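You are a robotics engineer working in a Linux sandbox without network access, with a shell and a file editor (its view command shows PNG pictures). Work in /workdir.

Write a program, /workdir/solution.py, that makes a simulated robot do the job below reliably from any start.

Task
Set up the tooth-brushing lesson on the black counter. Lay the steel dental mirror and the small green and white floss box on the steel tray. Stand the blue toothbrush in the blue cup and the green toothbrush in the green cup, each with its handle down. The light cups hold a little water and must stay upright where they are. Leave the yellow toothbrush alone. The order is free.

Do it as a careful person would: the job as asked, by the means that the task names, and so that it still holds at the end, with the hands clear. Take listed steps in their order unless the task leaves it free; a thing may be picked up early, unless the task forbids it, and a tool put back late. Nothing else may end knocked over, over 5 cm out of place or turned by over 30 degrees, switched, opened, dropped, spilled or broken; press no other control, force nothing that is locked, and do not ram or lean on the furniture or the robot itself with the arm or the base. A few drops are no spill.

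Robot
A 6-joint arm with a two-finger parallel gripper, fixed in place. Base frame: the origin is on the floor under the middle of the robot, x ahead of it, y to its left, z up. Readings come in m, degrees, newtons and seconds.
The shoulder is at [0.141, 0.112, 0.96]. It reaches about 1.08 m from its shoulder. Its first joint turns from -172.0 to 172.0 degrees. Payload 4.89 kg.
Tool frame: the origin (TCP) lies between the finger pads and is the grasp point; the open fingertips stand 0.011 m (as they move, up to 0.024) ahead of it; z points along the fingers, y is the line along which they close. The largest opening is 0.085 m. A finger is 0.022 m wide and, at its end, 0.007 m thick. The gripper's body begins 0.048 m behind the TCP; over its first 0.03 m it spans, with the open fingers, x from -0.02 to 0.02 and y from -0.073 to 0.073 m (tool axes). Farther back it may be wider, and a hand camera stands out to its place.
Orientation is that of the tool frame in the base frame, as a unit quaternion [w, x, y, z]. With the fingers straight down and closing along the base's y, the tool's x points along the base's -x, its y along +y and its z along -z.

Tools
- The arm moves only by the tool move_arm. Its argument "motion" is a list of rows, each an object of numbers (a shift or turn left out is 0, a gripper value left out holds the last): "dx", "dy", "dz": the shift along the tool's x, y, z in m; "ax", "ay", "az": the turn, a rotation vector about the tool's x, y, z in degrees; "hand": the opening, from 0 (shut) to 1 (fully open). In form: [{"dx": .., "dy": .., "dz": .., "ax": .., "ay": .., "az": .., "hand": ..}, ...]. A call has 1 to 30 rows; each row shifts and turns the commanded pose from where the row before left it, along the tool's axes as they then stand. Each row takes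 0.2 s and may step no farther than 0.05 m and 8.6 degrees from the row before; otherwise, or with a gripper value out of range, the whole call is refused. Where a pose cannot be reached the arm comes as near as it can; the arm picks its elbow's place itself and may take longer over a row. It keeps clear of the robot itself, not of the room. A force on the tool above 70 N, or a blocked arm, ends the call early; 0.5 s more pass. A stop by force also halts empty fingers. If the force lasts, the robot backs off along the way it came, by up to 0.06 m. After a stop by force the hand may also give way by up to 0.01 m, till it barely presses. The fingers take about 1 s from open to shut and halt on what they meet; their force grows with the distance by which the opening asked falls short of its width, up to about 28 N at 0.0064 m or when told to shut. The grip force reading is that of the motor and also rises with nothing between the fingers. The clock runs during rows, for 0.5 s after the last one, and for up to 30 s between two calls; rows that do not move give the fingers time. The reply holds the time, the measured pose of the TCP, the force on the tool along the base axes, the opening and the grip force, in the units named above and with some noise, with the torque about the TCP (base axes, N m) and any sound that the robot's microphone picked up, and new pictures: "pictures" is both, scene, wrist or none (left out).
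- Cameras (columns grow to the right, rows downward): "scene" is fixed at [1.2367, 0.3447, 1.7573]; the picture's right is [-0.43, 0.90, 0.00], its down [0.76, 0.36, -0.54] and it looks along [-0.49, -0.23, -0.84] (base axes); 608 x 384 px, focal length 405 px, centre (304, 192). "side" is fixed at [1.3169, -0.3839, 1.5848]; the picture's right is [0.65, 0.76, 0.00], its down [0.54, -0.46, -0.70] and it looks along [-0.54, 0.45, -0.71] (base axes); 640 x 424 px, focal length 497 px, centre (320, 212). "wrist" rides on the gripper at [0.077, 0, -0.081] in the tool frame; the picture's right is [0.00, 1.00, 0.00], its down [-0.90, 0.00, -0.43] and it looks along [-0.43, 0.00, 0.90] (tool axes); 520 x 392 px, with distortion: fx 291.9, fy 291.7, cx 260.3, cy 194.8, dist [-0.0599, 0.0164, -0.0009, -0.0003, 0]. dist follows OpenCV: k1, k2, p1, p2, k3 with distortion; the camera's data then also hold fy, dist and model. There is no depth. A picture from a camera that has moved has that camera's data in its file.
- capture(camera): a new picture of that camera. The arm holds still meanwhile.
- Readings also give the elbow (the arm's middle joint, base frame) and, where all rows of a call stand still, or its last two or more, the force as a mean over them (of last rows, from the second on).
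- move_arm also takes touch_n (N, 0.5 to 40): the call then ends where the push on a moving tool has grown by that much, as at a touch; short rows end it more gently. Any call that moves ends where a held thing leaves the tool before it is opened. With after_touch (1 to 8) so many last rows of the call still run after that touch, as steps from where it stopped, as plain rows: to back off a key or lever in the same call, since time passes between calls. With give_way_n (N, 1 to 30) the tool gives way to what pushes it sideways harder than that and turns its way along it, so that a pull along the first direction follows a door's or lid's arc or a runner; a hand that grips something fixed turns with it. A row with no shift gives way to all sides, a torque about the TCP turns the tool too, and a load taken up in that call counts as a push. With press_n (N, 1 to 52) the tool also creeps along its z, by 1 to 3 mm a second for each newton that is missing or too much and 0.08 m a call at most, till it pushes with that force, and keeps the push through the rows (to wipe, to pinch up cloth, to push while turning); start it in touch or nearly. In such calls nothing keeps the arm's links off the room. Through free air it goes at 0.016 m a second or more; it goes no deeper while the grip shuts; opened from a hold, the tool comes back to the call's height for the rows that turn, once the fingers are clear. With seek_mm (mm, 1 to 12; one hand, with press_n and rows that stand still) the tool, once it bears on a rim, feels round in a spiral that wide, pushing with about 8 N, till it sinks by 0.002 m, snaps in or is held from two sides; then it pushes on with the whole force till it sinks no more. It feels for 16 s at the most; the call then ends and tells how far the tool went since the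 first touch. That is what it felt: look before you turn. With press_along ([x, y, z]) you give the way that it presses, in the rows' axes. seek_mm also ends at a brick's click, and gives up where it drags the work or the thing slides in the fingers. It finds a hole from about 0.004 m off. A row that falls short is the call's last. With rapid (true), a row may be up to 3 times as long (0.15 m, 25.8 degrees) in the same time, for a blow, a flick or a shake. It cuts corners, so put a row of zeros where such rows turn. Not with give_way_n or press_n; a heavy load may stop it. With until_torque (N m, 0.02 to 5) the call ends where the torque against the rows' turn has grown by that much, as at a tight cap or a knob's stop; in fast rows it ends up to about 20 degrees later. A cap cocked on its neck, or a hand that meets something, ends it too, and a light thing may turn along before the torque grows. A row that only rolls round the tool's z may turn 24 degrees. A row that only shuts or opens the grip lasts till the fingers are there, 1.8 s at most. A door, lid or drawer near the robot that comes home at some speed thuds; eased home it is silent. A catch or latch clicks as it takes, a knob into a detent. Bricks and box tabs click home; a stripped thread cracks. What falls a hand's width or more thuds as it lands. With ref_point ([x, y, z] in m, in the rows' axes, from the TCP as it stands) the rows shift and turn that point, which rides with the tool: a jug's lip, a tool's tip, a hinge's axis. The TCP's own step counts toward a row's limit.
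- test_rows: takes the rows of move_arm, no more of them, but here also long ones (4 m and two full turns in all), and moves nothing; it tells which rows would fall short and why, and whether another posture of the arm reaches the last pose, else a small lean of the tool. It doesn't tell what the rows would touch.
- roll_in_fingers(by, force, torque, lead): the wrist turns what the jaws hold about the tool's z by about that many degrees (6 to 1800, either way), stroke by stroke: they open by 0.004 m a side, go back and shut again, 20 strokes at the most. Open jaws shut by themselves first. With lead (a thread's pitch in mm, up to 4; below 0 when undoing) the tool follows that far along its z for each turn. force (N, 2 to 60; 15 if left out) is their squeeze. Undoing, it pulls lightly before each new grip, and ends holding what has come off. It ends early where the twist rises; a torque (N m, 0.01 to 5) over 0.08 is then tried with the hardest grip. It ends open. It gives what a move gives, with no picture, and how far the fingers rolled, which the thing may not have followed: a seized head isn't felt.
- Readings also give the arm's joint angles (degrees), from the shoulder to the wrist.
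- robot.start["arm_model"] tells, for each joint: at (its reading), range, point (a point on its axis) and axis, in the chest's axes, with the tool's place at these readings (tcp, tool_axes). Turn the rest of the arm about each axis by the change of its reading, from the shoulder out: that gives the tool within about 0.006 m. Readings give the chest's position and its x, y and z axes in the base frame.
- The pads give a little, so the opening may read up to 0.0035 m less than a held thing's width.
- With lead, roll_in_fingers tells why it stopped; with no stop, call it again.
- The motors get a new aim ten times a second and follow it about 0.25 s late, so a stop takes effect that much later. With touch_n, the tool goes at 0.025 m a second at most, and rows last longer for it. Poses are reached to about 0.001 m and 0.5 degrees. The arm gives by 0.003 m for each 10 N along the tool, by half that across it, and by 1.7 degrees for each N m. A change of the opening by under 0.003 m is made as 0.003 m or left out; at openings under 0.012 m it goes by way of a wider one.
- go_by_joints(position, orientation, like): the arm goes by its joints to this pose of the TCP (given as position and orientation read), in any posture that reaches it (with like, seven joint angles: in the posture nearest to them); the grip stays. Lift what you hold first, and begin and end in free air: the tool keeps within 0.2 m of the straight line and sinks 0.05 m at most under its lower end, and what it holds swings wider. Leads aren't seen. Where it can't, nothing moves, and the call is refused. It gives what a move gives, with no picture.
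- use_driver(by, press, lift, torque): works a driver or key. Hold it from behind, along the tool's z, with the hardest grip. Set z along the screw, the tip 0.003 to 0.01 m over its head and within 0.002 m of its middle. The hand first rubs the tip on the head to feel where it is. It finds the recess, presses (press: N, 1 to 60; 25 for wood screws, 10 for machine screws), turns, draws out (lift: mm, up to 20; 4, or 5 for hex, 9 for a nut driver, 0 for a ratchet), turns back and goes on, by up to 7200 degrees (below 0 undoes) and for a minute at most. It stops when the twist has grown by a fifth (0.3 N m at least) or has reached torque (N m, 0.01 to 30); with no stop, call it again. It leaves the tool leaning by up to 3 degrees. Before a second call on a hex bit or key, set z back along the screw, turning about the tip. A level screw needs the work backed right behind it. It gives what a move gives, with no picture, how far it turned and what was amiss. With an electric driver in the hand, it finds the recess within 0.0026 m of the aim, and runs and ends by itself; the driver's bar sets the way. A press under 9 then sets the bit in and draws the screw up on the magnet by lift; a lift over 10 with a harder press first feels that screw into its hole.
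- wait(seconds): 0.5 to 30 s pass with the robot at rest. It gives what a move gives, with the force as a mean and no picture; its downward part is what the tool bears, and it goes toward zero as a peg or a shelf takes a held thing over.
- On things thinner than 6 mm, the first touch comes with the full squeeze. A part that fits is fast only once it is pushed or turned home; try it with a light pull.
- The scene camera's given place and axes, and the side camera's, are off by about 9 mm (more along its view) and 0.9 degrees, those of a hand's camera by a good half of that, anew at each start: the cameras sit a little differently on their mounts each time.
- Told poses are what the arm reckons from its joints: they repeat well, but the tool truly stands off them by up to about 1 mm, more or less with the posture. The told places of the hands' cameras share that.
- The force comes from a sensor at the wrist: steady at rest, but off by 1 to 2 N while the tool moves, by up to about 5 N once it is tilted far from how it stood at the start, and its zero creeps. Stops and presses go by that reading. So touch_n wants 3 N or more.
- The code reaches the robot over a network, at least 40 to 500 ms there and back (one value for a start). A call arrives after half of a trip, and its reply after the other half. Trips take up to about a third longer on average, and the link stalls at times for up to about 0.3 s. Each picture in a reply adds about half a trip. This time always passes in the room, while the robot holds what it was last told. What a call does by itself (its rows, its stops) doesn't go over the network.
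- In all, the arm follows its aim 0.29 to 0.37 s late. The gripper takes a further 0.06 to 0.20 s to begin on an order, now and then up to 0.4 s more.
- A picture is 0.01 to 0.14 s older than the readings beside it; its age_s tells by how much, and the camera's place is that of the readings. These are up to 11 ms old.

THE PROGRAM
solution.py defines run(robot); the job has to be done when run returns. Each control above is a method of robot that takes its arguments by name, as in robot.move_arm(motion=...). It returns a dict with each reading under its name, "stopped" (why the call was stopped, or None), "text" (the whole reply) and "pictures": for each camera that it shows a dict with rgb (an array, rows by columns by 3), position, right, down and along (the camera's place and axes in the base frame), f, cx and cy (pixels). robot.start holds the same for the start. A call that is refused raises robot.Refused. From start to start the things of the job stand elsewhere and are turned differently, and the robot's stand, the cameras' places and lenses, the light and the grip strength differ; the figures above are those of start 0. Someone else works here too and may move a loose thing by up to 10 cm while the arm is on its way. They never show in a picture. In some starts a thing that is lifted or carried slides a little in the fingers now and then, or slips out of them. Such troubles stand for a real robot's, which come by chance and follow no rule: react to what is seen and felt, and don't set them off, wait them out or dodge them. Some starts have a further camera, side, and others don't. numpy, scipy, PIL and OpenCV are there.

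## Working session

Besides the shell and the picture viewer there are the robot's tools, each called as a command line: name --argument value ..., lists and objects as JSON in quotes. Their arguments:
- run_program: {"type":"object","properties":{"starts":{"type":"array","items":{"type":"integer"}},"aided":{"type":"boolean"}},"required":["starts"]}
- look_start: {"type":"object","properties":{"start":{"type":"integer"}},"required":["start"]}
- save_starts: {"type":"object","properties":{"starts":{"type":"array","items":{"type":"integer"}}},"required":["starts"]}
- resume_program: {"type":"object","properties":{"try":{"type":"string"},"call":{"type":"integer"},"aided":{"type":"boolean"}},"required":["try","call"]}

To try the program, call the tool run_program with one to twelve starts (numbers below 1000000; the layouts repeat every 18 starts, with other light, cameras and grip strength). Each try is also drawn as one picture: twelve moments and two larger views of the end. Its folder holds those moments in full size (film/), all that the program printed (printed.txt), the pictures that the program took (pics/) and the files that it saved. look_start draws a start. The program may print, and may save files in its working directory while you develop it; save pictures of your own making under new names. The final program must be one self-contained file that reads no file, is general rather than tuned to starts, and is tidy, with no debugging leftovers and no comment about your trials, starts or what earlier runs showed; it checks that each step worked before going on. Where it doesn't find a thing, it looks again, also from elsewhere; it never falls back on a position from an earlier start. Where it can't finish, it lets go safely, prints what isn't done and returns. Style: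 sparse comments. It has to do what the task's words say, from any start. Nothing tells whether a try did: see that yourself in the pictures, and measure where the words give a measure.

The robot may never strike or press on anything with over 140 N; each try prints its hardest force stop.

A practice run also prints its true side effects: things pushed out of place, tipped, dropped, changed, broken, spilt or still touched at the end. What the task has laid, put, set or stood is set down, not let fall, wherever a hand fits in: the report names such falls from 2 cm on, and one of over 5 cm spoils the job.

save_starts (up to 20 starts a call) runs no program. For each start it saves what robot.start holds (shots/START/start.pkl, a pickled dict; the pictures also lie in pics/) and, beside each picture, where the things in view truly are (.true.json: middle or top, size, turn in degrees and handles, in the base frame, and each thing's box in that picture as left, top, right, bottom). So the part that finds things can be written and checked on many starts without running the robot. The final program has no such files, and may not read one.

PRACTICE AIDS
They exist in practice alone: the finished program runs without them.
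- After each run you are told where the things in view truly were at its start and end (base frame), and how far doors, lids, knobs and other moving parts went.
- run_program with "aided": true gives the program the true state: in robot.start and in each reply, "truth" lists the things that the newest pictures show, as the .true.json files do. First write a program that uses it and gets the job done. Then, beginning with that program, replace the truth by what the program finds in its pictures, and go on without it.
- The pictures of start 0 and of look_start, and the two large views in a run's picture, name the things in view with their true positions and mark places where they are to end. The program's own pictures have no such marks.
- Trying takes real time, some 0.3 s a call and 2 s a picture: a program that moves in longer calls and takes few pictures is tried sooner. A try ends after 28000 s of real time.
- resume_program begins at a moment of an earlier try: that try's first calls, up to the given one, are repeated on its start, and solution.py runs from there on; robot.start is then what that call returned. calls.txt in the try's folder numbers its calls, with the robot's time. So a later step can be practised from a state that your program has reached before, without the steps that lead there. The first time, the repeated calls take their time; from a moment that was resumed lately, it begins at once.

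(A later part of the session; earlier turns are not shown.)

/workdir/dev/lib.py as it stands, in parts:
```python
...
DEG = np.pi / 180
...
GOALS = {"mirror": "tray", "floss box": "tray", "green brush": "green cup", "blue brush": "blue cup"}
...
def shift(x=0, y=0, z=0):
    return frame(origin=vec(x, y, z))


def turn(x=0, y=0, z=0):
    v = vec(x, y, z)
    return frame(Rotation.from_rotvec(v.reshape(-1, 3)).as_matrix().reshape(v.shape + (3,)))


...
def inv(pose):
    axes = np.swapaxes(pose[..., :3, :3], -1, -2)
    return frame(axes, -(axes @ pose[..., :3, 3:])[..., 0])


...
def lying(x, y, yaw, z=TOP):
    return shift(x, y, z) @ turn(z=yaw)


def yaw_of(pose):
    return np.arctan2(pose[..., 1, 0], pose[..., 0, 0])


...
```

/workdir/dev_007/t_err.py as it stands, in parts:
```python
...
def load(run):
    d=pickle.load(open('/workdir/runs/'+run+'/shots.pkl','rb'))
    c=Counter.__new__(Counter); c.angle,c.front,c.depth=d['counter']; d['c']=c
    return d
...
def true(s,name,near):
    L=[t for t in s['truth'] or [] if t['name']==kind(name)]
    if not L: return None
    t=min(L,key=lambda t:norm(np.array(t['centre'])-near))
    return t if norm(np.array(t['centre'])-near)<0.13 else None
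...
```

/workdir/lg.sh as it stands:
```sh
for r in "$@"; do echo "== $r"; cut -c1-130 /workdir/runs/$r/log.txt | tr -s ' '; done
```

run_program --starts '[1,2,3,4,5,6,7,8]' --aided true

```text
start 1: the program ran to its end; ended at 254 s after 115 calls; force stops 0; side effects: none; picture: runs/008_start1/film.png
truly, at the start (base frame, m): dental mirror middle [0.736, 0.063, 0.784], turned 178.0 degrees; steel instrument tray middle [0.852, 0.18, 0.789], turned 177.0 degrees; floss box middle [0.597, 0.026, 0.789], turned 179.0 degrees; toothbrush middle [0.608, 0.53, 0.787], turned 132.0 degrees; rinse cup middle [0.598, 0.339, 0.82], turned -87.0 degrees; toothbrush middle [0.609, -0.196, 0.787], turned 78.0 degrees; rinse cup middle [0.749, -0.218, 0.82], turned 128.0 degrees
truly, at the end (base frame, m): dental mirror middle [0.847, 0.151, 0.788], turned 177.0 degrees; steel instrument tray middle [0.852, 0.18, 0.789], turned 177.0 degrees; floss box middle [0.854, 0.205, 0.793], turned 177.0 degrees; toothbrush middle [0.599, 0.313, 0.866], turned -87.0 degrees; rinse cup middle [0.598, 0.339, 0.82], turned -87.0 degrees; toothbrush middle [0.756, -0.194, 0.866], turned 74.0 degrees; rinse cup middle [0.749, -0.218, 0.82], turned 128.0 degrees; toothbrush middle [0.7, 0.624, 0.787], turned -90.0 degrees; scanner plug middle [0.984, 0.4, 0.847], turned -90.0 degrees; socket switch middle [0.996, 0.36, 0.85], turned to -0.0 degrees (shut 0.0, open 14.0); socket switch middle [0.996, 0.44, 0.85], turned to -0.0 degrees (shut 0.0, open 14.0)
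truly, parts that move: socket switch turns from 0 (shut) to 14 (open) degrees: -0 at the start, -0 to -0 on the way, -0 at the end; socket switch turns from 0 (shut) to 14 (open) degrees: -0 at the start, -0 to -0 on the way, -0 at the end; socket switch turns from 0 (shut) to 14 (open) degrees: -0 at the start, -0 to -0 on the way, -0 at the end; laptop lid turns from 0 (shut) to 125 (open) degrees: 108.1 at the start, 108.1 to 108.1 on the way, 108.1 at the end; first upper drawer slides from 0 (shut) to 300 (open) mm: 0 at the start, 0 to 0 on the way, 0 at the end; first medium drawer slides from 0 (shut) to 300 (open) mm: 0 at the start, 0 to 0 on the way, 0 at the end; trolley side cupboard door turns from 0 (shut) to 100 (open) degrees: 0 at the start, 0 to 0 on the way, 0 at the end

start 2: the program ran to its end; ended at 239 s after 114 calls; force stops 0; side effects: none; picture: runs/008_start2/film.png
truly, at the start (base frame, m): dental mirror middle [0.6, -0.356, 0.784], turned -45.0 degrees; steel instrument tray middle [0.716, -0.528, 0.789], turned -45.0 degrees; floss box middle [0.484, -0.399, 0.789], turned 116.0 degrees; toothbrush middle [0.899, -0.084, 0.787], turned 37.0 degrees; rinse cup middle [1.08, -0.319, 0.82], turned 92.0 degrees; toothbrush middle [0.571, -0.721, 0.787], turned -67.0 degrees; rinse cup middle [0.327, -0.731, 0.82], turned -11.0 degrees
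truly, at the end (base frame, m): dental mirror middle [0.696, -0.546, 0.788], turned -45.0 degrees; steel instrument tray middle [0.717, -0.528, 0.789], turned -45.0 degrees; floss box middle [0.735, -0.51, 0.793], turned -45.0 degrees; toothbrush middle [1.105, -0.307, 0.866], turned 24.0 degrees; rinse cup middle [1.082, -0.317, 0.82], turned 92.0 degrees; toothbrush middle [0.313, -0.752, 0.866], turned -125.0 degrees; rinse cup middle [0.327, -0.731, 0.82], turned -11.0 degrees; toothbrush middle [0.932, -0.129, 0.787], turned -135.0 degrees; socket switch middle [1.015, -0.464, 0.85], turned to -0.0 degrees (shut 0.0, open 14.0); scanner plug middle [0.979, -0.483, 0.847], turned -135.0 degrees; socket switch middle [0.959, -0.52, 0.85], turned to -0.0 degrees (shut 0.0, open 14.0)
truly, parts that move: socket switch turns from 0 (shut) to 14 (open) degrees: -0 at the start, -0 to -0 on the way, -0 at the end; laptop lid turns from 0 (shut) to 125 (open) degrees: 108.1 at the start, 108.1 to 108.1 on the way, 108.1 at the end; socket switch turns from 0 (shut) to 14 (open) degrees: -0 at the start, -0 to -0 on the way, -0 at the end; socket switch turns from 0 (shut) to 14 (open) degrees: -0 at the start, -0 to -0 on the way, -0 at the end; first upper drawer slides from 0 (shut) to 300 (open) mm: 0 at the start, 0 to 0 on the way, 0 at the end; trolley side cupboard door turns from 0 (shut) to 100 (open) degrees: 0 at the start, 0 to 0 on the way, 0 at the end

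start 3: the program ran to its end; ended at 230 s after 118 calls; force stops 0; side effects: none; picture: runs/008_start3/film.png
truly, at the start (base frame, m): dental mirror middle [0.82, 0.045, 0.784], turned 95.0 degrees; steel instrument tray middle [0.944, -0.027, 0.789], turned -94.0 degrees; floss box middle [0.601, -0.157, 0.789], turned -71.0 degrees; toothbrush middle [0.641, 0.402, 0.787], turned 47.0 degrees; rinse cup middle [0.694, 0.133, 0.82], turned -164.0 degrees; toothbrush middle [0.862, -0.273, 0.787], turned 157.0 degrees; rinse cup middle [0.768, -0.135, 0.82], turned 18.0 degrees
truly, at the end (base frame, m): dental mirror middle [0.915, -0.034, 0.788], turned -94.0 degrees; steel instrument tray middle [0.944, -0.027, 0.789], turned -94.0 degrees; floss box middle [0.966, -0.03, 0.793], turned 86.0 degrees; toothbrush middle [0.717, 0.12, 0.866], turned -32.0 degrees; rinse cup middle [0.694, 0.133, 0.82], turned -164.0 degrees; toothbrush middle [0.779, -0.159, 0.866], turned -66.0 degrees; rinse cup middle [0.768, -0.136, 0.82], turned 19.0 degrees; toothbrush middle [0.75, 0.431, 0.787], turned -90.0 degrees; socket switch middle [1.046, 0.31, 0.85], turned to -0.0 degrees (shut 0.0, open 14.0); scanner plug middle [1.034, 0.35, 0.847], turned -90.0 degrees
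truly, parts that move: socket switch turns from 0 (shut) to 14 (open) degrees: -0 at the start, -0 to -0 on the way, -0 at the end; laptop lid turns from 0 (shut) to 125 (open) degrees: 108.1 at the start, 108.1 to 108.1 on the way, 108.1 at the end; socket switch turns from 0 (shut) to 14 (open) degrees: -0 at the start, -0 to -0 on the way, -0 at the end; socket switch turns from 0 (shut) to 14 (open) degrees: -0 at the start, -0 to -0 on the way, -0 at the end; first upper drawer slides from 0 (shut) to 300 (open) mm: 0 at the start, 0 to 0 on the way, 0 at the end; first medium drawer slides from 0 (shut) to 300 (open) mm: 0 at the start, 0 to 0 on the way, 0 at the end; trolley side cupboard door turns from 0 (shut) to 100 (open) degrees: 0 at the start, 0 to 0 on the way, 0 at the end

start 4: the program ran to its end; ended at 242 s after 122 calls; force stops 0; side effects: none; picture: runs/008_start4/film.png
truly, at the start (base frame, m): dental mirror middle [0.625, 0.155, 0.784], turned 175.0 degrees; steel instrument tray middle [0.873, -0.063, 0.789], turned 79.0 degrees; floss box middle [0.591, -0.236, 0.789], turned 165.0 degrees; toothbrush middle [0.838, 0.275, 0.787], turned 8.0 degrees; rinse cup middle [0.577, 0.057, 0.82], turned -73.0 degrees; toothbrush middle [0.788, -0.445, 0.787], turned -82.0 degrees; rinse cup middle [0.896, -0.312, 0.82], turned 134.0 degrees
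truly, at the end (base frame, m): dental mirror middle [0.846, -0.056, 0.788], turned 79.0 degrees; steel instrument tray middle [0.873, -0.063, 0.789], turned 79.0 degrees; floss box middle [0.893, -0.102, 0.793], turned 79.0 degrees; toothbrush middle [0.564, 0.034, 0.866], turned -122.0 degrees; rinse cup middle [0.576, 0.056, 0.82], turned -73.0 degrees; toothbrush middle [0.911, -0.337, 0.866], turned -60.0 degrees; rinse cup middle [0.897, -0.316, 0.82], turned 134.0 degrees; toothbrush middle [0.697, 0.367, 0.787], turned -89.0 degrees; first upper drawer middle [0.672, -0.078, 0.595], slid to 0.0 (shut 0.0, open 0.3)
truly, parts that move: socket switch turns from 0 (shut) to 14 (open) degrees: -0 at the start, -0 to -0 on the way, -0 at the end; socket switch turns from 0 (shut) to 14 (open) degrees: -0 at the start, -0 to -0 on the way, -0 at the end; socket switch turns from 0 (shut) to 14 (open) degrees: -0 at the start, -0 to -0 on the way, -0 at the end; laptop lid turns from 0 (shut) to 125 (open) degrees: 108.1 at the start, 108.1 to 108.1 on the way, 108.1 at the end; first upper drawer slides from 0 (shut) to 300 (open) mm: 0 at the start, 0 to 0 on the way, 0 at the end

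start 5: the program ran to its end; ended at 198 s after 115 calls; force stops 0; side effects: none; picture: runs/008_start5/film.png
truly, at the start (base frame, m): dental mirror middle [0.641, 0.155, 0.784], turned 166.0 degrees; steel instrument tray middle [0.886, 0.045, 0.789], turned 29.0 degrees; floss box middle [0.628, -0.103, 0.789], turned -178.0 degrees; toothbrush middle [0.674, 0.464, 0.787], turned 89.0 degrees; rinse cup middle [0.614, 0.43, 0.82], turned 93.0 degrees; toothbrush middle [0.645, -0.246, 0.787], turned 130.0 degrees; rinse cup middle [0.98, -0.242, 0.82], turned -53.0 degrees
truly, at the end (base frame, m): dental mirror middle [0.867, 0.068, 0.788], turned -150.0 degrees; steel instrument tray middle [0.886, 0.045, 0.789], turned 30.0 degrees; floss box middle [0.898, 0.026, 0.793], turned -150.0 degrees; toothbrush middle [0.626, 0.452, 0.866], turned 62.0 degrees; rinse cup middle [0.614, 0.43, 0.82], turned 93.0 degrees; toothbrush middle [0.986, -0.267, 0.866], turned -74.0 degrees; rinse cup middle [0.98, -0.242, 0.82], turned -53.0 degrees; toothbrush middle [0.713, 0.52, 0.787], turned -90.0 degrees; mouth scanner middle [0.32, 0.396, 0.644], turned -86.0 degrees; scanner plug middle [1.034, 0.4, 0.847], turned -90.0 degrees
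truly, parts that move: socket switch turns from 0 (shut) to 14 (open) degrees: -0 at the start, -0 to -0 on the way, -0 at the end; laptop lid turns from 0 (shut) to 125 (open) degrees: 108.1 at the start, 108.1 to 108.1 on the way, 108.1 at the end; socket switch turns from 0 (shut) to 14 (open) degrees: -0 at the start, -0 to -0 on the way, -0 at the end; socket switch turns from 0 (shut) to 14 (open) degrees: -0 at the start, -0 to -0 on the way, -0 at the end; first upper drawer slides from 0 (shut) to 300 (open) mm: 0 at the start, 0 to 0 on the way, 0 at the end

start 6: the program ran to its end; ended at 202 s after 104 calls; force stops 0; side effects: none; picture: runs/008_start6/film.png
truly, at the start (base frame, m): dental mirror middle [0.595, 0.178, 0.784], turned -172.0 degrees; steel instrument tray middle [0.83, 0.175, 0.789], turned 0.0 degrees; floss box middle [0.574, 0.043, 0.789], turned 175.0 degrees; toothbrush middle [0.729, 0.421, 0.787], turned -16.0 degrees; rinse cup middle [0.768, 0.336, 0.82], turned -90.0 degrees; toothbrush middle [0.595, -0.254, 0.787], turned 119.0 degrees; rinse cup middle [0.79, -0.159, 0.82], turned -113.0 degrees
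truly, at the end (base frame, m): dental mirror middle [0.825, 0.147, 0.788], turned -180.0 degrees; steel instrument tray middle [0.83, 0.175, 0.789], turned 0.0 degrees; floss box middle [0.83, 0.2, 0.793], turned 0.0 degrees; toothbrush middle [0.78, 0.358, 0.866], turned 63.0 degrees; rinse cup middle [0.768, 0.336, 0.82], turned -90.0 degrees; toothbrush middle [0.808, -0.178, 0.866], turned -47.0 degrees; rinse cup middle [0.79, -0.16, 0.82], turned -112.0 degrees; scanner plug middle [0.984, 0.35, 0.847], turned -90.0 degrees; socket switch middle [0.996, 0.31, 0.85], turned to -0.0 degrees (shut 0.0, open 14.0); socket switch middle [0.996, 0.39, 0.85], turned to -0.0 degrees (shut 0.0, open 14.0); toothbrush middle [0.7, 0.61, 0.787], turned -90.0 degrees
truly, parts that move: socket switch turns from 0 (shut) to 14 (open) degrees: -0 at the start, -0 to -0 on the way, -0 at the end; socket switch turns from 0 (shut) to 14 (open) degrees: -0 at the start, -0 to -0 on the way, -0 at the end; socket switch turns from 0 (shut) to 14 (open) degrees: -0 at the start, -0 to -0 on the way, -0 at the end; laptop lid turns from 0 (shut) to 125 (open) degrees: 108.1 at the start, 108.1 to 108.1 on the way, 108.1 at the end; first upper drawer slides from 0 (shut) to 300 (open) mm: 0 at the start, 0 to 0 on the way, 0 at the end; trolley side cupboard door turns from 0 (shut) to 100 (open) degrees: 0 at the start, 0 to 0 on the way, 0 at the end

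start 7: the program ran to its end; ended at 207 s after 108 calls; force stops 0; side effects: none; picture: runs/008_start7/film.png
truly, at the start (base frame, m): dental mirror middle [0.635, 0.055, 0.784], turned -39.0 degrees; steel instrument tray middle [0.865, 0.043, 0.789], turned 171.0 degrees; floss box middle [0.745, -0.088, 0.789], turned 177.0 degrees; toothbrush middle [0.776, 0.174, 0.787], turned -180.0 degrees; rinse cup middle [0.634, 0.362, 0.82], turned 101.0 degrees; toothbrush middle [0.87, -0.328, 0.787], turned -47.0 degrees; rinse cup middle [0.964, -0.115, 0.82], turned 163.0 degrees
truly, at the end (base frame, m): dental mirror middle [0.85, 0.017, 0.788], turned -9.0 degrees; steel instrument tray middle [0.865, 0.043, 0.789], turned 171.0 degrees; floss box middle [0.86, 0.07, 0.793], turned 171.0 degrees; toothbrush middle [0.611, 0.376, 0.866], turned 152.0 degrees; rinse cup middle [0.633, 0.362, 0.82], turned 101.0 degrees; toothbrush middle [0.986, -0.103, 0.866], turned 31.0 degrees; rinse cup middle [0.964, -0.115, 0.82], turned 163.0 degrees; toothbrush middle [0.75, 0.468, 0.787], turned -90.0 degrees
truly, parts that move: socket switch turns from 0 (shut) to 14 (open) degrees: -0 at the start, -0 to -0 on the way, -0 at the end; socket switch turns from 0 (shut) to 14 (open) degrees: -0 at the start, -0 to -0 on the way, -0 at the end; socket switch turns from 0 (shut) to 14 (open) degrees: -0 at the start, -0 to -0 on the way, -0 at the end; laptop lid turns from 0 (shut) to 125 (open) degrees: 108.1 at the start, 108.1 to 108.1 on the way, 108.1 at the end; first upper drawer slides from 0 (shut) to 300 (open) mm: 0 at the start, 0 to 0 on the way, 0 at the end; first medium drawer slides from 0 (shut) to 300 (open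) mm: 0 at the start, 0 to 0 on the way, 0 at the end

start 8: the program ran to its end; ended at 185 s after 108 calls; force stops 0; side effects: none; picture: runs/008_start8/film.png
truly, at the start (base frame, m): dental mirror middle [0.791, 0.017, 0.784], turned 0.0 degrees; steel instrument tray middle [0.993, -0.144, 0.789], turned -89.0 degrees; floss box middle [0.733, -0.039, 0.789], turned -114.0 degrees; toothbrush middle [0.681, 0.254, 0.787], turned -19.0 degrees; rinse cup middle [0.973, 0.157, 0.82], turned 40.0 degrees; toothbrush middle [0.733, -0.376, 0.787], turned 32.0 degrees; rinse cup middle [0.976, -0.413, 0.82], turned -152.0 degrees
truly, at the end (base frame, m): dental mirror middle [0.966, -0.141, 0.788], turned -89.0 degrees; steel instrument tray middle [0.993, -0.144, 0.789], turned -89.0 degrees; floss box middle [1.019, -0.154, 0.793], turned -89.0 degrees; toothbrush middle [0.989, 0.177, 0.866], turned 52.0 degrees; rinse cup middle [0.973, 0.157, 0.82], turned 40.0 degrees; toothbrush middle [0.991, -0.434, 0.866], turned -55.0 degrees; rinse cup middle [0.976, -0.413, 0.82], turned -152.0 degrees; socket switch middle [1.096, 0.26, 0.85], turned to -0.0 degrees (shut 0.0, open 14.0); scanner plug middle [1.084, 0.3, 0.847], turned -90.0 degrees; toothbrush middle [0.797, 0.272, 0.787], turned -90.0 degrees; socket switch middle [1.096, 0.34, 0.85], turned to -0.0 degrees (shut 0.0, open 14.0)
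truly, parts that move: socket switch turns from 0 (shut) to 14 (open) degrees: -0 at the start, -0 to -0 on the way, -0 at the end; laptop lid turns from 0 (shut) to 125 (open) degrees: 108.1 at the start, 108.1 to 108.1 on the way, 108.1 at the end; socket switch turns from 0 (shut) to 14 (open) degrees: -0 at the start, -0 to -0 on the way, -0 at the end; socket switch turns from 0 (shut) to 14 (open) degrees: -0 at the start, -0 to -0 on the way, -0 at the end
```

```bash
cd /workdir && for s in 1 2 3 4 5 6 7 8; do sh lg.sh 008_start$s | grep -v "verify.* True $\|verify True\|deliver:.* True $\| True $" | grep -v "reach_for.*touch\|take:mirror z\|take:green brush z\|take:blue brush z\|let_go\|reach_for:floss box z" | sed 's/ as a*$//'; done
```

```text
== 008_start1
 32.6 pick mirror h [ 0. -0.] 0.028 True
 68.4 c30 lay_on_tray:mirror z 0.8098 open 0.0088 34.2 Fz 1.0 row 11: touch as was asked; the comm 
 75.0 pick floss box h [ 0. -0.] 0.065 True
 93.3 c43 take:floss box z 0.8041 open 0.0468 0.0481 2.0 Fz 0.1 
 94.9 c44 take:floss box z 0.8041 open 0.052 0.0517 0.0 Fz 0.0 
 96.4 c45 take:floss box z 0.8042 open 0.0456 0.0477 5.5 Fz 0.2 
107.9 c50 lay_on_tray:floss box z 0.8079 open 0.0477 8.1 Fz -0.7 row 11: touch as was asked; the comm 
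114.4 pick green brush H [-16. 0.] 0.032 True
130.8 p17 stays:green brush NOT THERE 
134.0 pick green brush H [16. -7.] 0.032 True
166.6 c77 stand_in_cup:green brush z 0.8839 open 0.012 33.8 Fz 0.4 row 18: touch as was asked; the comm 
180.4 pick blue brush H [-16. 0.] 0.032 True
== 008_start2
 32.0 pick mirror H [0. 0.] 0.028 True
 65.8 c30 lay_on_tray:mirror z 0.8119 open 0.0088 26.3 Fz 0.3 row 11: touch as was asked; the comm 
 72.2 pick floss box h [ 0. -0.] 0.065 True
 88.8 c43 take:floss box z 0.8033 open 0.0468 0.048 1.2 Fz -0.1 
 90.3 c44 take:floss box z 0.8033 open 0.052 0.052 0.0 Fz -0.3 
 92.5 c45 take:floss box z 0.8034 open 0.0456 0.0477 6.7 Fz -0.4 
106.7 c50 lay_on_tray:floss box z 0.8103 open 0.0477 6.7 Fz 0.2 row 11: touch as was asked; the comm 
113.1 pick green brush H [0. 0.] 0.032 True
128.0 p17 stays:green brush NOT THERE {'green brush'}
133.2 pick green brush H [0. 0.] 0.032 True
164.3 c79 stand_in_cup:green brush z 0.8988 open 0.012 26.2 Fz 3.9 row 18: touch as was asked; the comm 
172.4 pick blue brush H [-8. 0.] 0.032 True
== 008_start3
 26.1 pick mirror h [ 0. -0.] 0.028 True
 62.7 c30 lay_on_tray:mirror z 0.8126 open 0.0089 29.9 Fz 1.2 row 10: touch as was asked; the comm 
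 68.2 pick floss box h [ 0. -8.] 0.065 True
 86.1 p13 stays:floss box NOT THERE {'floss box'}
 90.2 pick floss box h [ 0. -8.] 0.065 True
101.8 c54 take:floss box z 0.8056 open 0.0468 0.0475 2.8 Fz 0.9 
103.0 c55 take:floss box z 0.8056 open 0.052 0.0524 0.1 Fz 0.7 
104.2 c56 take:floss box z 0.8057 open 0.0456 0.0475 7.5 Fz 0.8 
117.5 c61 lay_on_tray:floss box z 0.8121 open 0.0475 7.5 Fz 0.3 row 10: touch as was asked; the comm 
122.9 pick green brush h [-16. -0.] 0.032 True
158.8 c81 stand_in_cup:green brush z 0.9035 open 0.0119 29.4 Fz 0.3 row 18: touch as was asked; the comm 
171.3 pick blue brush H [-16. 0.] 0.032 True
196.4 p28 check_brush SLID
207.8 c103 stand_in_cup:blue brush z 0.9081 open 0.0119 30.4 Fz 0.6 row 18: touch as was asked; the comm 
== 008_start4
 29.1 pick mirror h [ 8. -0.] 0.028 True
 62.8 c30 lay_on_tray:mirror z 0.8109 open 0.0087 30.6 Fz 2.0 row 11: touch as was asked; the comm 
 68.8 pick floss box h [ 0. -0.] 0.065 True
 86.9 c43 take:floss box z 0.8043 open 0.0468 0.0481 3.0 Fz 0.0 
 88.5 c44 take:floss box z 0.8034 open 0.052 0.0524 0.1 Fz -0.3 
 89.8 c45 take:floss box z 0.8035 open 0.0456 0.0477 5.4 Fz -0.1 
101.0 c50 lay_on_tray:floss box z 0.807 open 0.0477 5.3 Fz 0.0 row 11: touch as was asked; the comm 
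107.3 pick green brush H [16. 0.] 0.032 False
136.6 c68 put_aside z 0.8072 open 0.012 30.7 Fz 0.6 row 11: touch as was asked; the comm 
140.8 pick green brush H [-16. 0.] 0.032 True
177.6 pick blue brush H [-8. 0.] 0.032 True
212.4 c105 stand_in_cup:blue brush z 0.8992 open 0.012 30.8 Fz -1.4 row 18: touch as was asked; the comm 
== 008_start5
 25.1 pick mirror h [ 0. -0.] 0.028 True
 54.1 c30 lay_on_tray:mirror z 0.8088 open 0.0088 23.2 Fz 1.5 row 11: touch as was asked; the comm 
 59.2 pick floss box h [ 0. -0.] 0.065 True
 70.2 p13 stays:floss box NOT THERE {'floss box'}
 74.2 pick floss box H [-0. 0.] 0.065 True
 88.2 c53 take:floss box z 0.8043 open 0.0468 0.0481 2.2 Fz 0.7 
 89.4 c54 take:floss box z 0.8043 open 0.052 0.0527 0.0 Fz 0.9 
 90.7 c55 take:floss box z 0.8044 open 0.0456 0.0477 4.0 Fz 0.8 
 91.8 c56 take:floss box z 0.8044 open 0.052 0.0525 0.1 Fz 0.9 
 92.9 c57 take:floss box z 0.8045 open 0.0444 0.0477 6.6 Fz 0.9 
101.8 c62 lay_on_tray:floss box z 0.8118 open 0.0477 6.1 Fz 0.3 row 10: touch as was asked; the comm 
107.2 pick green brush H [-16. 0.] 0.032 True
142.3 c82 stand_in_cup:green brush z 0.9048 open 0.012 22.9 Fz 2.1 row 18: touch as was asked; the comm 
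148.2 pick blue brush H [-16. 0.] 0.032 True
170.8 p27 check_brush SLID
179.6 c102 stand_in_cup:blue brush z 0.9063 open 0.012 23.1 Fz 3.6 row 18: touch as was asked; the comm 
== 008_start6
 29.3 pick mirror h [ 0. -0.] 0.028 True
 60.0 c30 lay_on_tray:mirror z 0.808 open 0.0088 36.8 Fz 0.6 row 11: touch as was asked; the comm 
 65.7 pick floss box h [ 0. -0.] 0.065 True
 80.5 c43 take:floss box z 0.8044 open 0.0468 0.048 1.5 Fz 0.5 
 81.7 c44 take:floss box z 0.8044 open 0.052 0.0528 0.1 Fz 0.3 
 82.9 c45 take:floss box z 0.8045 open 0.0456 0.0476 5.0 Fz 0.7 
 96.7 c50 lay_on_tray:floss box z 0.8078 open 0.0476 5.4 Fz 0.1 row 11: touch as was asked; the comm 
102.5 pick green brush H [-16. 0.] 0.032 True
139.4 c69 stand_in_cup:green brush z 0.9032 open 0.012 36.8 Fz 2.6 row 18: touch as was asked; the comm 
146.1 pick blue brush H [ 8. -7.] 0.032 True
177.6 c89 stand_in_cup:blue brush z 0.8927 open 0.0124 36.8 Fz 2.7 row 18: touch as was asked; the comm 
== 008_start7
 28.4 pick mirror H [0. 0.] 0.028 True
 63.0 c30 lay_on_tray:mirror z 0.808 open 0.0088 40.0 Fz 0.1 row 11: touch as was asked; the comm 
 69.0 pick floss box h [ 0. -0.] 0.065 True
 84.8 c43 take:floss box z 0.8044 open 0.0468 0.0477 2.6 Fz 0.5 
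 86.1 c44 take:floss box z 0.8044 open 0.052 0.0525 0.0 Fz 0.2 
 87.7 c45 take:floss box z 0.8045 open 0.0456 0.0477 5.7 Fz 0.4 
 97.3 c50 lay_on_tray:floss box z 0.8077 open 0.0477 5.5 Fz 0.3 row 11: touch as was asked; the comm 
103.4 pick green brush H [0. 0.] 0.032 True
147.9 pick blue brush h [-8. -0.] 0.032 True
== 008_start8
 26.5 pick mirror H [16. 0.] 0.028 True
 58.6 c30 lay_on_tray:mirror z 0.8107 open 0.0086 30.1 Fz 1.5 row 11: touch as was asked; the comm 
 64.0 pick floss box H [-0. 16.] 0.065 True
 77.2 c43 take:floss box z 0.8066 open 0.0468 0.0479 1.5 Fz 0.7 
 78.3 c44 take:floss box z 0.8066 open 0.052 0.0515 0.2 Fz 0.7 
 79.7 c45 take:floss box z 0.8067 open 0.0456 0.0475 7.0 Fz 1.1 
 92.2 c52 lay_on_tray:floss box z 0.8156 open 0.0475 6.9 Fz 0.6 row 10: touch as was asked; the comm 
 97.4 pick green brush H [-16. 0.] 0.032 True
135.0 pick blue brush H [-16. 0.] 0.032 True
164.7 c93 stand_in_cup:blue brush z 0.9054 open 0.0119 29.7 Fz 2.4 row 18: touch as was asked; the comm 
```

```bash
cd /workdir && cat > dev/t_ins.py <<'E'
from t_err import *
for run in sorted(glob.glob('/workdir/runs/'+sys.argv[1])):
    run=run.split('/')[-1]; d=load(run)
    for i,s in enumerate(d['shots']):
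        if s['load'] and s['tag'].split('/')[-1].startswith('stand_in') and 'stand_in' in d['shots'][i-1]['tag'].split('/')[-1] and (i+1==len(d['shots']) or not d['shots'][i+1]['load']):
            name,held=s['load']; cup=GOALS[name]; c=s['poses'][cup][:3,3]+[0,0,.04]
            T=[true(d['shots'][k],cup,c) for k in (i-2,i,i+1)]; t=true(s,name,(s['tool']@held)[:3,3])
            if not t: print(run,i,'no truth'); continue
            tp=shift(*t['centre'])@turn(z=t['yaw']*DEG)@turn(y=-t['tilt']*DEG)@shift(z=-0.003); b=s['tool']@held
            c0=np.array(T[0]['centre'])-[0,0,.04]; ax=lying(*c0[:2],yaw_of(b))
            tip=lambda p:((inv(ax)@p@shift(-0.09))[:3,3]*1000).round().astype(int)
            print(run[9:],i,name[:2],'Hh'[int(held[0,0]>0)],'tip true',tip(tp),'believed',tip(b),'tilt',t['tilt'],'cup',[x and (((inv(ax)@shift(*x['centre']))[:2,3]*1000).round().astype(int).tolist(),x['tilt']) for x in T[1:]])
E
cd dev; python3 t_ins.py '008_*'
```

```text
1 22 gr H tip true [-10   2   5] believed [-10  -1   6] tilt 68 cup [([0, 0], 0), ([0, 0], 0)]
1 29 bl H tip true [-4  2  5] believed [-3  2  4] tilt 76 cup [([0, 0], 0), ([0, 0], 0)]
2 23 gr H tip true [ 7 -1  5] believed [ 1 -1  8] tilt 79 cup [([0, 0], 0), ([0, 0], 0)]
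2 29 bl H tip true [1 1 5] believed [-3 -1  6] tilt 78 cup [([0, 0], 0), ([3, 1], 0)]
3 23 gr h tip true [ 1 -1  5] believed [-4 -1  6] tilt 78 cup [([0, 0], 0), ([1, -1], 0)]
3 30 bl H tip true [ 6 -1  5] believed [-3 -3  8] tilt 81 cup [([0, 0], 0), ([0, 0], 0)]
4 23 gr H tip true [-3 -1  5] believed [-3  0  5] tilt 77 cup [([0, 0], 0), ([4, -1], 0)]
4 29 bl H tip true [-3  1  5] believed [-3  1  4] tilt 76 cup [([0, 0], 0), ([1, 0], 0)]
5 23 gr H tip true [-3  3  5] believed [-1  2  7] tilt 76 cup [([0, 0], 0), ([0, 0], 0)]
5 29 bl H tip true [ 4 -1  5] believed [-3  3  8] tilt 75 cup [([0, 0], 0), ([0, 0], 0)]
6 20 gr H tip true [-4 -1  5] believed [-4  0  6] tilt 76 cup [([0, 0], 0), ([1, -1], 0)]
6 26 bl H tip true [-11   2   5] believed [-10   2   7] tilt 68 cup [([0, 0], 0), ([0, 0], 0)]
7 20 gr H tip true [-4  1  5] believed [-4  1  5] tilt 76 cup [([0, 0], 0), ([0, 0], 0)]
7 27 bl h tip true [-4 -1  5] believed [-4  0  5] tilt 76 cup [([0, 0], 0), ([1, 1], 0)]
8 21 gr H tip true [-4  1  5] believed [-4  1  6] tilt 76 cup [([0, 0], 0), ([0, 0], 0)]
8 28 bl H tip true [-3 -1  5] believed [-2 -1  7] tilt 76 cup [([0, 0], 0), ([0, 0], 0)]
```

```bash
cd /workdir && ls && cat build.sh && wc -l dev/p*.py && cat dev/p1_core.py dev/p2_view.py
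```

```text
build.sh
dev
dev_007
lg.sh
lst.py
mont.py
pics
runs
shots
solution.py
start0
v
cd /workdir; cat dev/p[1-6]_*.py > dev/lib.py
if [ "$1" = final ]; then cp dev/lib.py solution.py; else cat dev/lib.py dev/dbg.py $1 > solution.py; fi
python3 -c "import solution"
  199 dev/p1_core.py
  122 dev/p2_view.py
  179 dev/p3_shapes.py
  233 dev/p4_scene.py
  225 dev/p5_plan.py
  310 dev/p6_job.py
 1268 total
"""Sets up the tooth-brushing lesson: mirror and floss box on the tray, each brush in its cup."""
from itertools import product

import cv2
import numpy as np
from scipy.optimize import least_squares
from scipy.spatial import cKDTree
from scipy.spatial.transform import Rotation

DEG = np.pi / 180
UP = np.array([0.0, 0.0, 1.0])
TOP = 0.78
FULL_OPENING = 0.085
GOALS = {"mirror": "tray", "floss box": "tray", "green brush": "green cup", "blue brush": "blue cup"}


class Trouble(Exception):
    """A step did not work."""


# ---------------------------------------------------------------- geometry

def vec(*parts):
    return np.stack(np.broadcast_arrays(*[np.asarray(p, float) for p in parts]), -1)


def dot(a, b):
    return (a * b).sum(-1)


def norm(a):
    return np.linalg.norm(a, axis=-1)


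def unit(a):
    return a / np.maximum(norm(a), 1e-9)[..., None]


def heading(angle):
    return vec(np.cos(angle), np.sin(angle), 0)


def grid(*axes):
    return np.array(list(product(*axes)), float)


def frame(axes=np.eye(3), origin=(0, 0, 0)):
    origin = np.asarray(origin, float)
    out = np.zeros(np.broadcast_shapes(axes.shape[:-2], origin.shape[:-1]) + (4, 4))
    out[..., :3, :3], out[..., :3, 3], out[..., 3, 3] = axes, origin, 1
    return out


def shift(x=0, y=0, z=0):
    return frame(origin=vec(x, y, z))


def turn(x=0, y=0, z=0):
    v = vec(x, y, z)
    return frame(Rotation.from_rotvec(v.reshape(-1, 3)).as_matrix().reshape(v.shape + (3,)))


def turn_of(pose):
    return Rotation.from_matrix(pose[..., :3, :3]).as_rotvec()


def inv(pose):
    axes = np.swapaxes(pose[..., :3, :3], -1, -2)
    return frame(axes, -(axes @ pose[..., :3, 3:])[..., 0])


def apply(pose, points):
    return points @ np.swapaxes(pose[..., :3, :3], -1, -2) + pose[..., None, :3, 3]


def lying(x, y, yaw, z=TOP):
    return shift(x, y, z) @ turn(z=yaw)


def yaw_of(pose):
    return np.arctan2(pose[..., 1, 0], pose[..., 0, 0])


def above(poses, height):
    return shift(z=height) @ poses


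def moved_by(a, b, lever=0.08):
    change = inv(a) @ b
    return norm(change[..., :3, 3]) + lever * norm(turn_of(change))


def between(a, b, t):
    t = np.asarray(t)[:, None]
    axes = turn(*(t * turn_of(b @ inv(a))).T)[:, :3, :3] @ a[:3, :3]
    return frame(axes, a[:3, 3] + t * (b[:3, 3] - a[:3, 3]))


FINGERS_DOWN = turn(x=np.pi)


# ---------------------------------------------------------------- the arm

def tip_reach(opening):
    """How far the fingertips stand ahead of the TCP: they swing on an arc."""
    return np.sqrt(0.055 ** 2 - (opening / 2 - 0.0065) ** 2) - 0.0307


class Kinematics:
    UPPER, FORE, SIDE, WRIST, TOOL = 0.425, 0.392, 0.134, 0.1, 0.2422
    LOW = np.array([-160, -85, 9, 15, 24, -171]) * DEG
    HIGH = np.array([160, 105, 150, 250, 156, 171]) * DEG

    def __init__(self, start):
        self.base = np.add(start["chest position"], start["arm_model"]["point"][0])

    def joints(self, pose):
        """Elbow-up joint angles; a pose beyond reach gets a straight elbow."""
        x, z = pose[..., :3, 0], pose[..., :3, 2]
        wrist = pose[..., :3, 3] - self.TOOL * z - self.base
        q1 = np.arctan2(wrist[..., 1], wrist[..., 0]) - np.arcsin(np.minimum(1, self.SIDE / norm(wrist[..., :2])))
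        out, left = heading(q1), heading(q1 + np.pi / 2)
        link = unit(np.cross(left, z))
        end = wrist + self.WRIST * link
        a, h = dot(end, out), end[..., 2]
        q3 = np.arccos(np.clip((a * a + h * h - self.UPPER ** 2 - self.FORE ** 2) / (2 * self.UPPER * self.FORE), -1, 1))
        q2 = np.arctan2(a, h) - np.arctan2(self.FORE * np.sin(q3), self.UPPER + self.FORE * np.cos(q3))
        q4 = q2 + q3 + np.arctan2(-link[..., 2], -dot(link, out))
        q5 = np.arccos(np.clip(dot(z, left), -1, 1))
        return vec(q1, q2, q3, q4, q5, np.arctan2(dot(np.cross(link, x), z), dot(link, x)))

    def chain(self, q):
        """The tool's pose, and the elbow, the forearm's end and the two wrist housings."""
        q1, q2, q3, q4, q5, q6 = np.moveaxis(q[..., None], -2, 0)
        out, left = heading(q1[..., 0]), heading(q1[..., 0] + np.pi / 2)
        elbow = self.base + self.UPPER * (np.sin(q2) * out + np.cos(q2) * UP)
        end = elbow + self.FORE * (np.sin(q2 + q3) * out + np.cos(q2 + q3) * UP)
        link = -np.cos(q2 + q3 - q4) * out + np.sin(q2 + q3 - q4) * UP
        wrist = end + self.SIDE * left - self.WRIST * link
        z = np.cos(q5) * left + np.sin(q5) * np.cross(link, left)
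        x = np.cos(q6) * link + np.sin(q6) * np.cross(z, link)
        tool = frame(np.stack([x, np.cross(z, x), z], -1), wrist + self.TOOL * z)
        return tool, np.stack([elbow, end, end + self.SIDE * left, wrist], -2)

    def room(self, q):
        """Angle left to the nearest joint limit; below zero where the pose is out of reach."""
        return np.minimum(q - self.LOW, self.HIGH - q).min(-1)


class Arm:
    def __init__(self, robot):
        self.robot = robot
        self.kin = Kinematics(robot.start)
        self._read(robot.start)
        self.aim = self.pose

    def _read(self, reply):
        w, x, y, z = reply["orientation"]
        self.pose = frame(Rotation.from_quat([x, y, z, w]).as_matrix(), reply["position"])
        self.opening, self.squeeze = reply["opening"], reply["finger_force"]
        self.stopped = reply["stopped"]

    def follow(self, poses, pace=1.0, **options):
        """Moves through densely spaced poses; returns False if the robot ended the move early."""
        poses = np.concatenate([[self.aim], poses])
        steps = inv(poses[:-1]) @ poses[1:]
        cost = np.maximum(norm(steps[:, :3, 3]) / 0.045, norm(turn_of(steps)) / (8 * DEG)) / pace
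        along = np.concatenate([[0], np.cumsum(cost + 1e-9)])
        count = int(np.ceil(along[-1])) + 2
        speeds = np.minimum(np.minimum(np.arange(count) + 1, count - np.arange(count)), 2.5)
        marks = np.interp(np.cumsum(speeds) / speeds.sum() * along[-1], along, np.arange(len(poses)))
        index = np.minimum(marks.astype(int), len(poses) - 2)
        goals = np.array([between(poses[i], poses[i + 1], [m - i])[0] for i, m in zip(index, marks)])
        for part in np.array_split(goals, -(-count // 30)):
            steps = inv(np.concatenate([[self.aim], part[:-1]])) @ part
            rows = np.hstack([steps[:, :3, 3], turn_of(steps) / DEG]).tolist()
            self._read(self.robot.move_arm(
                motion=[dict(zip(("dx", "dy", "dz", "ax", "ay", "az"), row)) for row in rows], **options))
            miss = inv(part[-1]) @ self.pose
            if self.stopped or norm(miss[:3, 3]) > 0.005 or norm(turn_of(miss)) > 2 * DEG:
                self.aim = self.pose
                return False
            self.aim = between(part[-1], self.pose, [0.3])[0]
        return True

    @property
    def holding(self):
        return self.squeeze > 4 and self.opening > 0.002

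    def set_opening(self, opening):
        self._read(self.robot.move_arm(motion=[{"hand": float(np.clip(opening / FULL_OPENING, 0, 1))}]))

    def pinch(self, width):
        """Closes only just past the width, which is the lightest grip that these jaws have."""
        for short in (0.0012, 0.0024, 0.0036):
            self.set_opening(width - short)
            if self.holding:
                return
            self.set_opening(width + 0.004)


# ---------------------------------------------------------------- pictures

PALE, GREY, GREEN, BLUE, YELLOW, SPECKS = range(6)


class View:
    """A picture with its camera. Views of one camera share `mount`, the error of its told pose."""

    def __init__(self, picture, mount, tool=None, opening=None):
        axes = np.column_stack([picture[k] for k in ("right", "down", "along")])
        self.told = frame(Rotation.from_matrix(axes).as_matrix(), picture["position"])
        self.mount, self.tool = mount, tool
        self.focal = np.array([picture["f"], picture.get("fy", picture["f"])])
        self.centre = np.array([picture["cx"], picture["cy"]])
        self.lens = picture.get("dist", np.zeros(5))
        self.rgb = cv2.GaussianBlur(np.asarray(picture["rgb"], np.float32), (0, 0), 0.6)
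        self.open = np.ones(self.rgb.shape[:2], np.float32)
        self.features = self._features()
        self.recalibrate()
        if tool is not None:
            self._hide_fingers(opening)

    def recalibrate(self):
        self.camera = self.told @ shift(*self.mount[:3]) @ turn(*self.mount[3:])
        self.eye = self.camera[:3, 3]

    def _features(self):
        """Maps in which a step of about one is a clear contrast."""
        cast = np.median(((self.rgb + 1) / (self.rgb.mean(2, keepdims=True) + 1)).reshape(-1, 3), 0)
        r, g, b = cv2.split((self.rgb / cast).astype(np.float32))
        pale = 4 * np.log(np.minimum(np.minimum(r, g), b) + 12)
        size = int(0.016 * self.focal[0] / max(self.told[2, 3] - TOP, 0.1)) | 1
        specks = cv2.morphologyEx(pale, cv2.MORPH_TOPHAT, cv2.getStructuringElement(cv2.MORPH_ELLIPSE, (size, size)))
        colours = (g - np.maximum(r, b)) / 20, (b - np.maximum(r, g)) / 20, (np.minimum(r, g) - b) / 40
        return [pale, pale, *(np.maximum(colour, 0) for colour in colours), specks]

    def pixels(self, points):
        p = (points - self.eye) @ self.camera[:3, :3]
        depth = np.maximum(p[..., 2], 1e-4)
        x, y = p[..., 0] / depth, p[..., 1] / depth
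        k1, k2, p1, p2, _ = self.lens
        r2 = np.minimum(x * x + y * y, 3)
        k = 1 + r2 * (k1 + k2 * r2) + 2 * (p1 * y + p2 * x)
        return np.clip(vec(x * k + p2 * r2, y * k + p1 * r2) * self.focal + self.centre, -1e4, 1e4)

    def sample(self, points, *images):
        uv = self.pixels(points).astype(np.float32)
        count = uv[..., 0].size
        padded = np.resize(uv, (-(-count // 256), 256, 2))
        return [cv2.remap(m, padded, None, cv2.INTER_LINEAR).ravel()[:count].reshape(uv.shape[:-1]) for m in images]

    def hide(self, mask, corners):
        if ((corners - self.eye) @ self.camera[:3, 2]).max() > 0.01:
            cv2.fillConvexPoly(mask, cv2.convexHull(self.pixels(corners).astype(np.int32)), 0)

    def _hide_fingers(self, opening):
        tip, gap = tip_reach(opening), opening / 2
        pad = grid((-0.013, 0.013), (gap - 0.002, gap + 0.013), (tip + 0.002, tip - 0.04))
        links = np.vstack([grid((-0.016, 0.016), (gap - 0.002, gap + 0.032), (tip - 0.036, tip - 0.05)),
                           grid((-0.021, 0.021), (0.02, 0.074), (-0.06,))])
        for part, side in product((pad, links), (1, -1)):
            self.hide(self.open, apply(self.tool, part * (1, side, 1)))


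class Counter:
    """The black strip of the counter. Its frame has x from the front edge to the ledge, y along the edge."""

    def __init__(self, views):
        cells = vec(*np.meshgrid(np.arange(-0.2, 1.3, 0.01), np.arange(-1.2, 1.2, 0.01)), TOP).reshape(-1, 3)
        cells = cells[norm(cells[:, :2]) < 1.25]
        dark, seen = self._darkness(views, cells)
        best = -np.inf
        for angle in np.arange(-80, 80.1, 1.0) * DEG:
            profile = self._profile(cells, dark, seen, angle, 0.01)
            for i in range(35, 85):
                score = profile[i:i + 5].mean() - profile[i - 5:i].mean() + profile[i:i + 35].mean()
                if score > best:
                    best, self.angle, self.front = score, angle, i * 0.01
        self.depth = 0.5
        if best < 0.9:
            raise Trouble("the black counter is not in view")

    @property
    def pose(self):
        return lying(*(self.front * heading(self.angle)[:2]), self.angle)

    def point(self, across, along, height=0.0):
        return vec(across, along, height) @ self.pose[:3, :3].T + self.pose[:3, 3]

    def local(self, points):
        return (points - self.pose[:3, 3]) @ self.pose[:3, :3]

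    def refine(self, views):
        cells = self.point(*np.meshgrid(np.arange(-0.1, 0.7, 0.002), np.arange(-0.6, 0.6, 0.01))).reshape(-1, 3)
        dark, seen = self._darkness(views, cells)
        best, near = -np.inf, int(self.front / 0.002)
        for angle in self.angle + np.arange(-3, 3.1, 0.2) * DEG:
            profile = self._profile(cells, dark, seen, angle, 0.002)
            step = np.convolve(profile, [1] * 8 + [-1] * 8, "same")
            front = near - 25 + np.argmax(step[near - 25:near + 25])
            back = front + 200 + np.argmin(step[front + 200:front + 290])
            if step[front] - step[back] > best:
                best, found = step[front] - step[back], (angle, front * 0.002, (back - front) * 0.002)
        self.angle, self.front, self.depth = found

    @staticmethod
    def _darkness(views, cells):
        dark, seen = 0, 0
        for view in views:
            grey = view.rgb.mean(2)
            value, inside = view.sample(cells, grey, view.open)
            dark = dark + inside * np.clip(2.5 - 4 * value / np.percentile(grey, 97), 0, 1)
            seen = seen + inside
        return dark, seen

    @staticmethod
    def _profile(cells, dark, seen, angle, size):
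        bins = np.clip((cells @ heading(angle) / size).astype(int), 0, int(1.6 / size))
        count = int(1.6 / size) + 1
        return (np.bincount(bins, dark, count) + 2.5) / (np.bincount(bins, seen, count) + 5)
```

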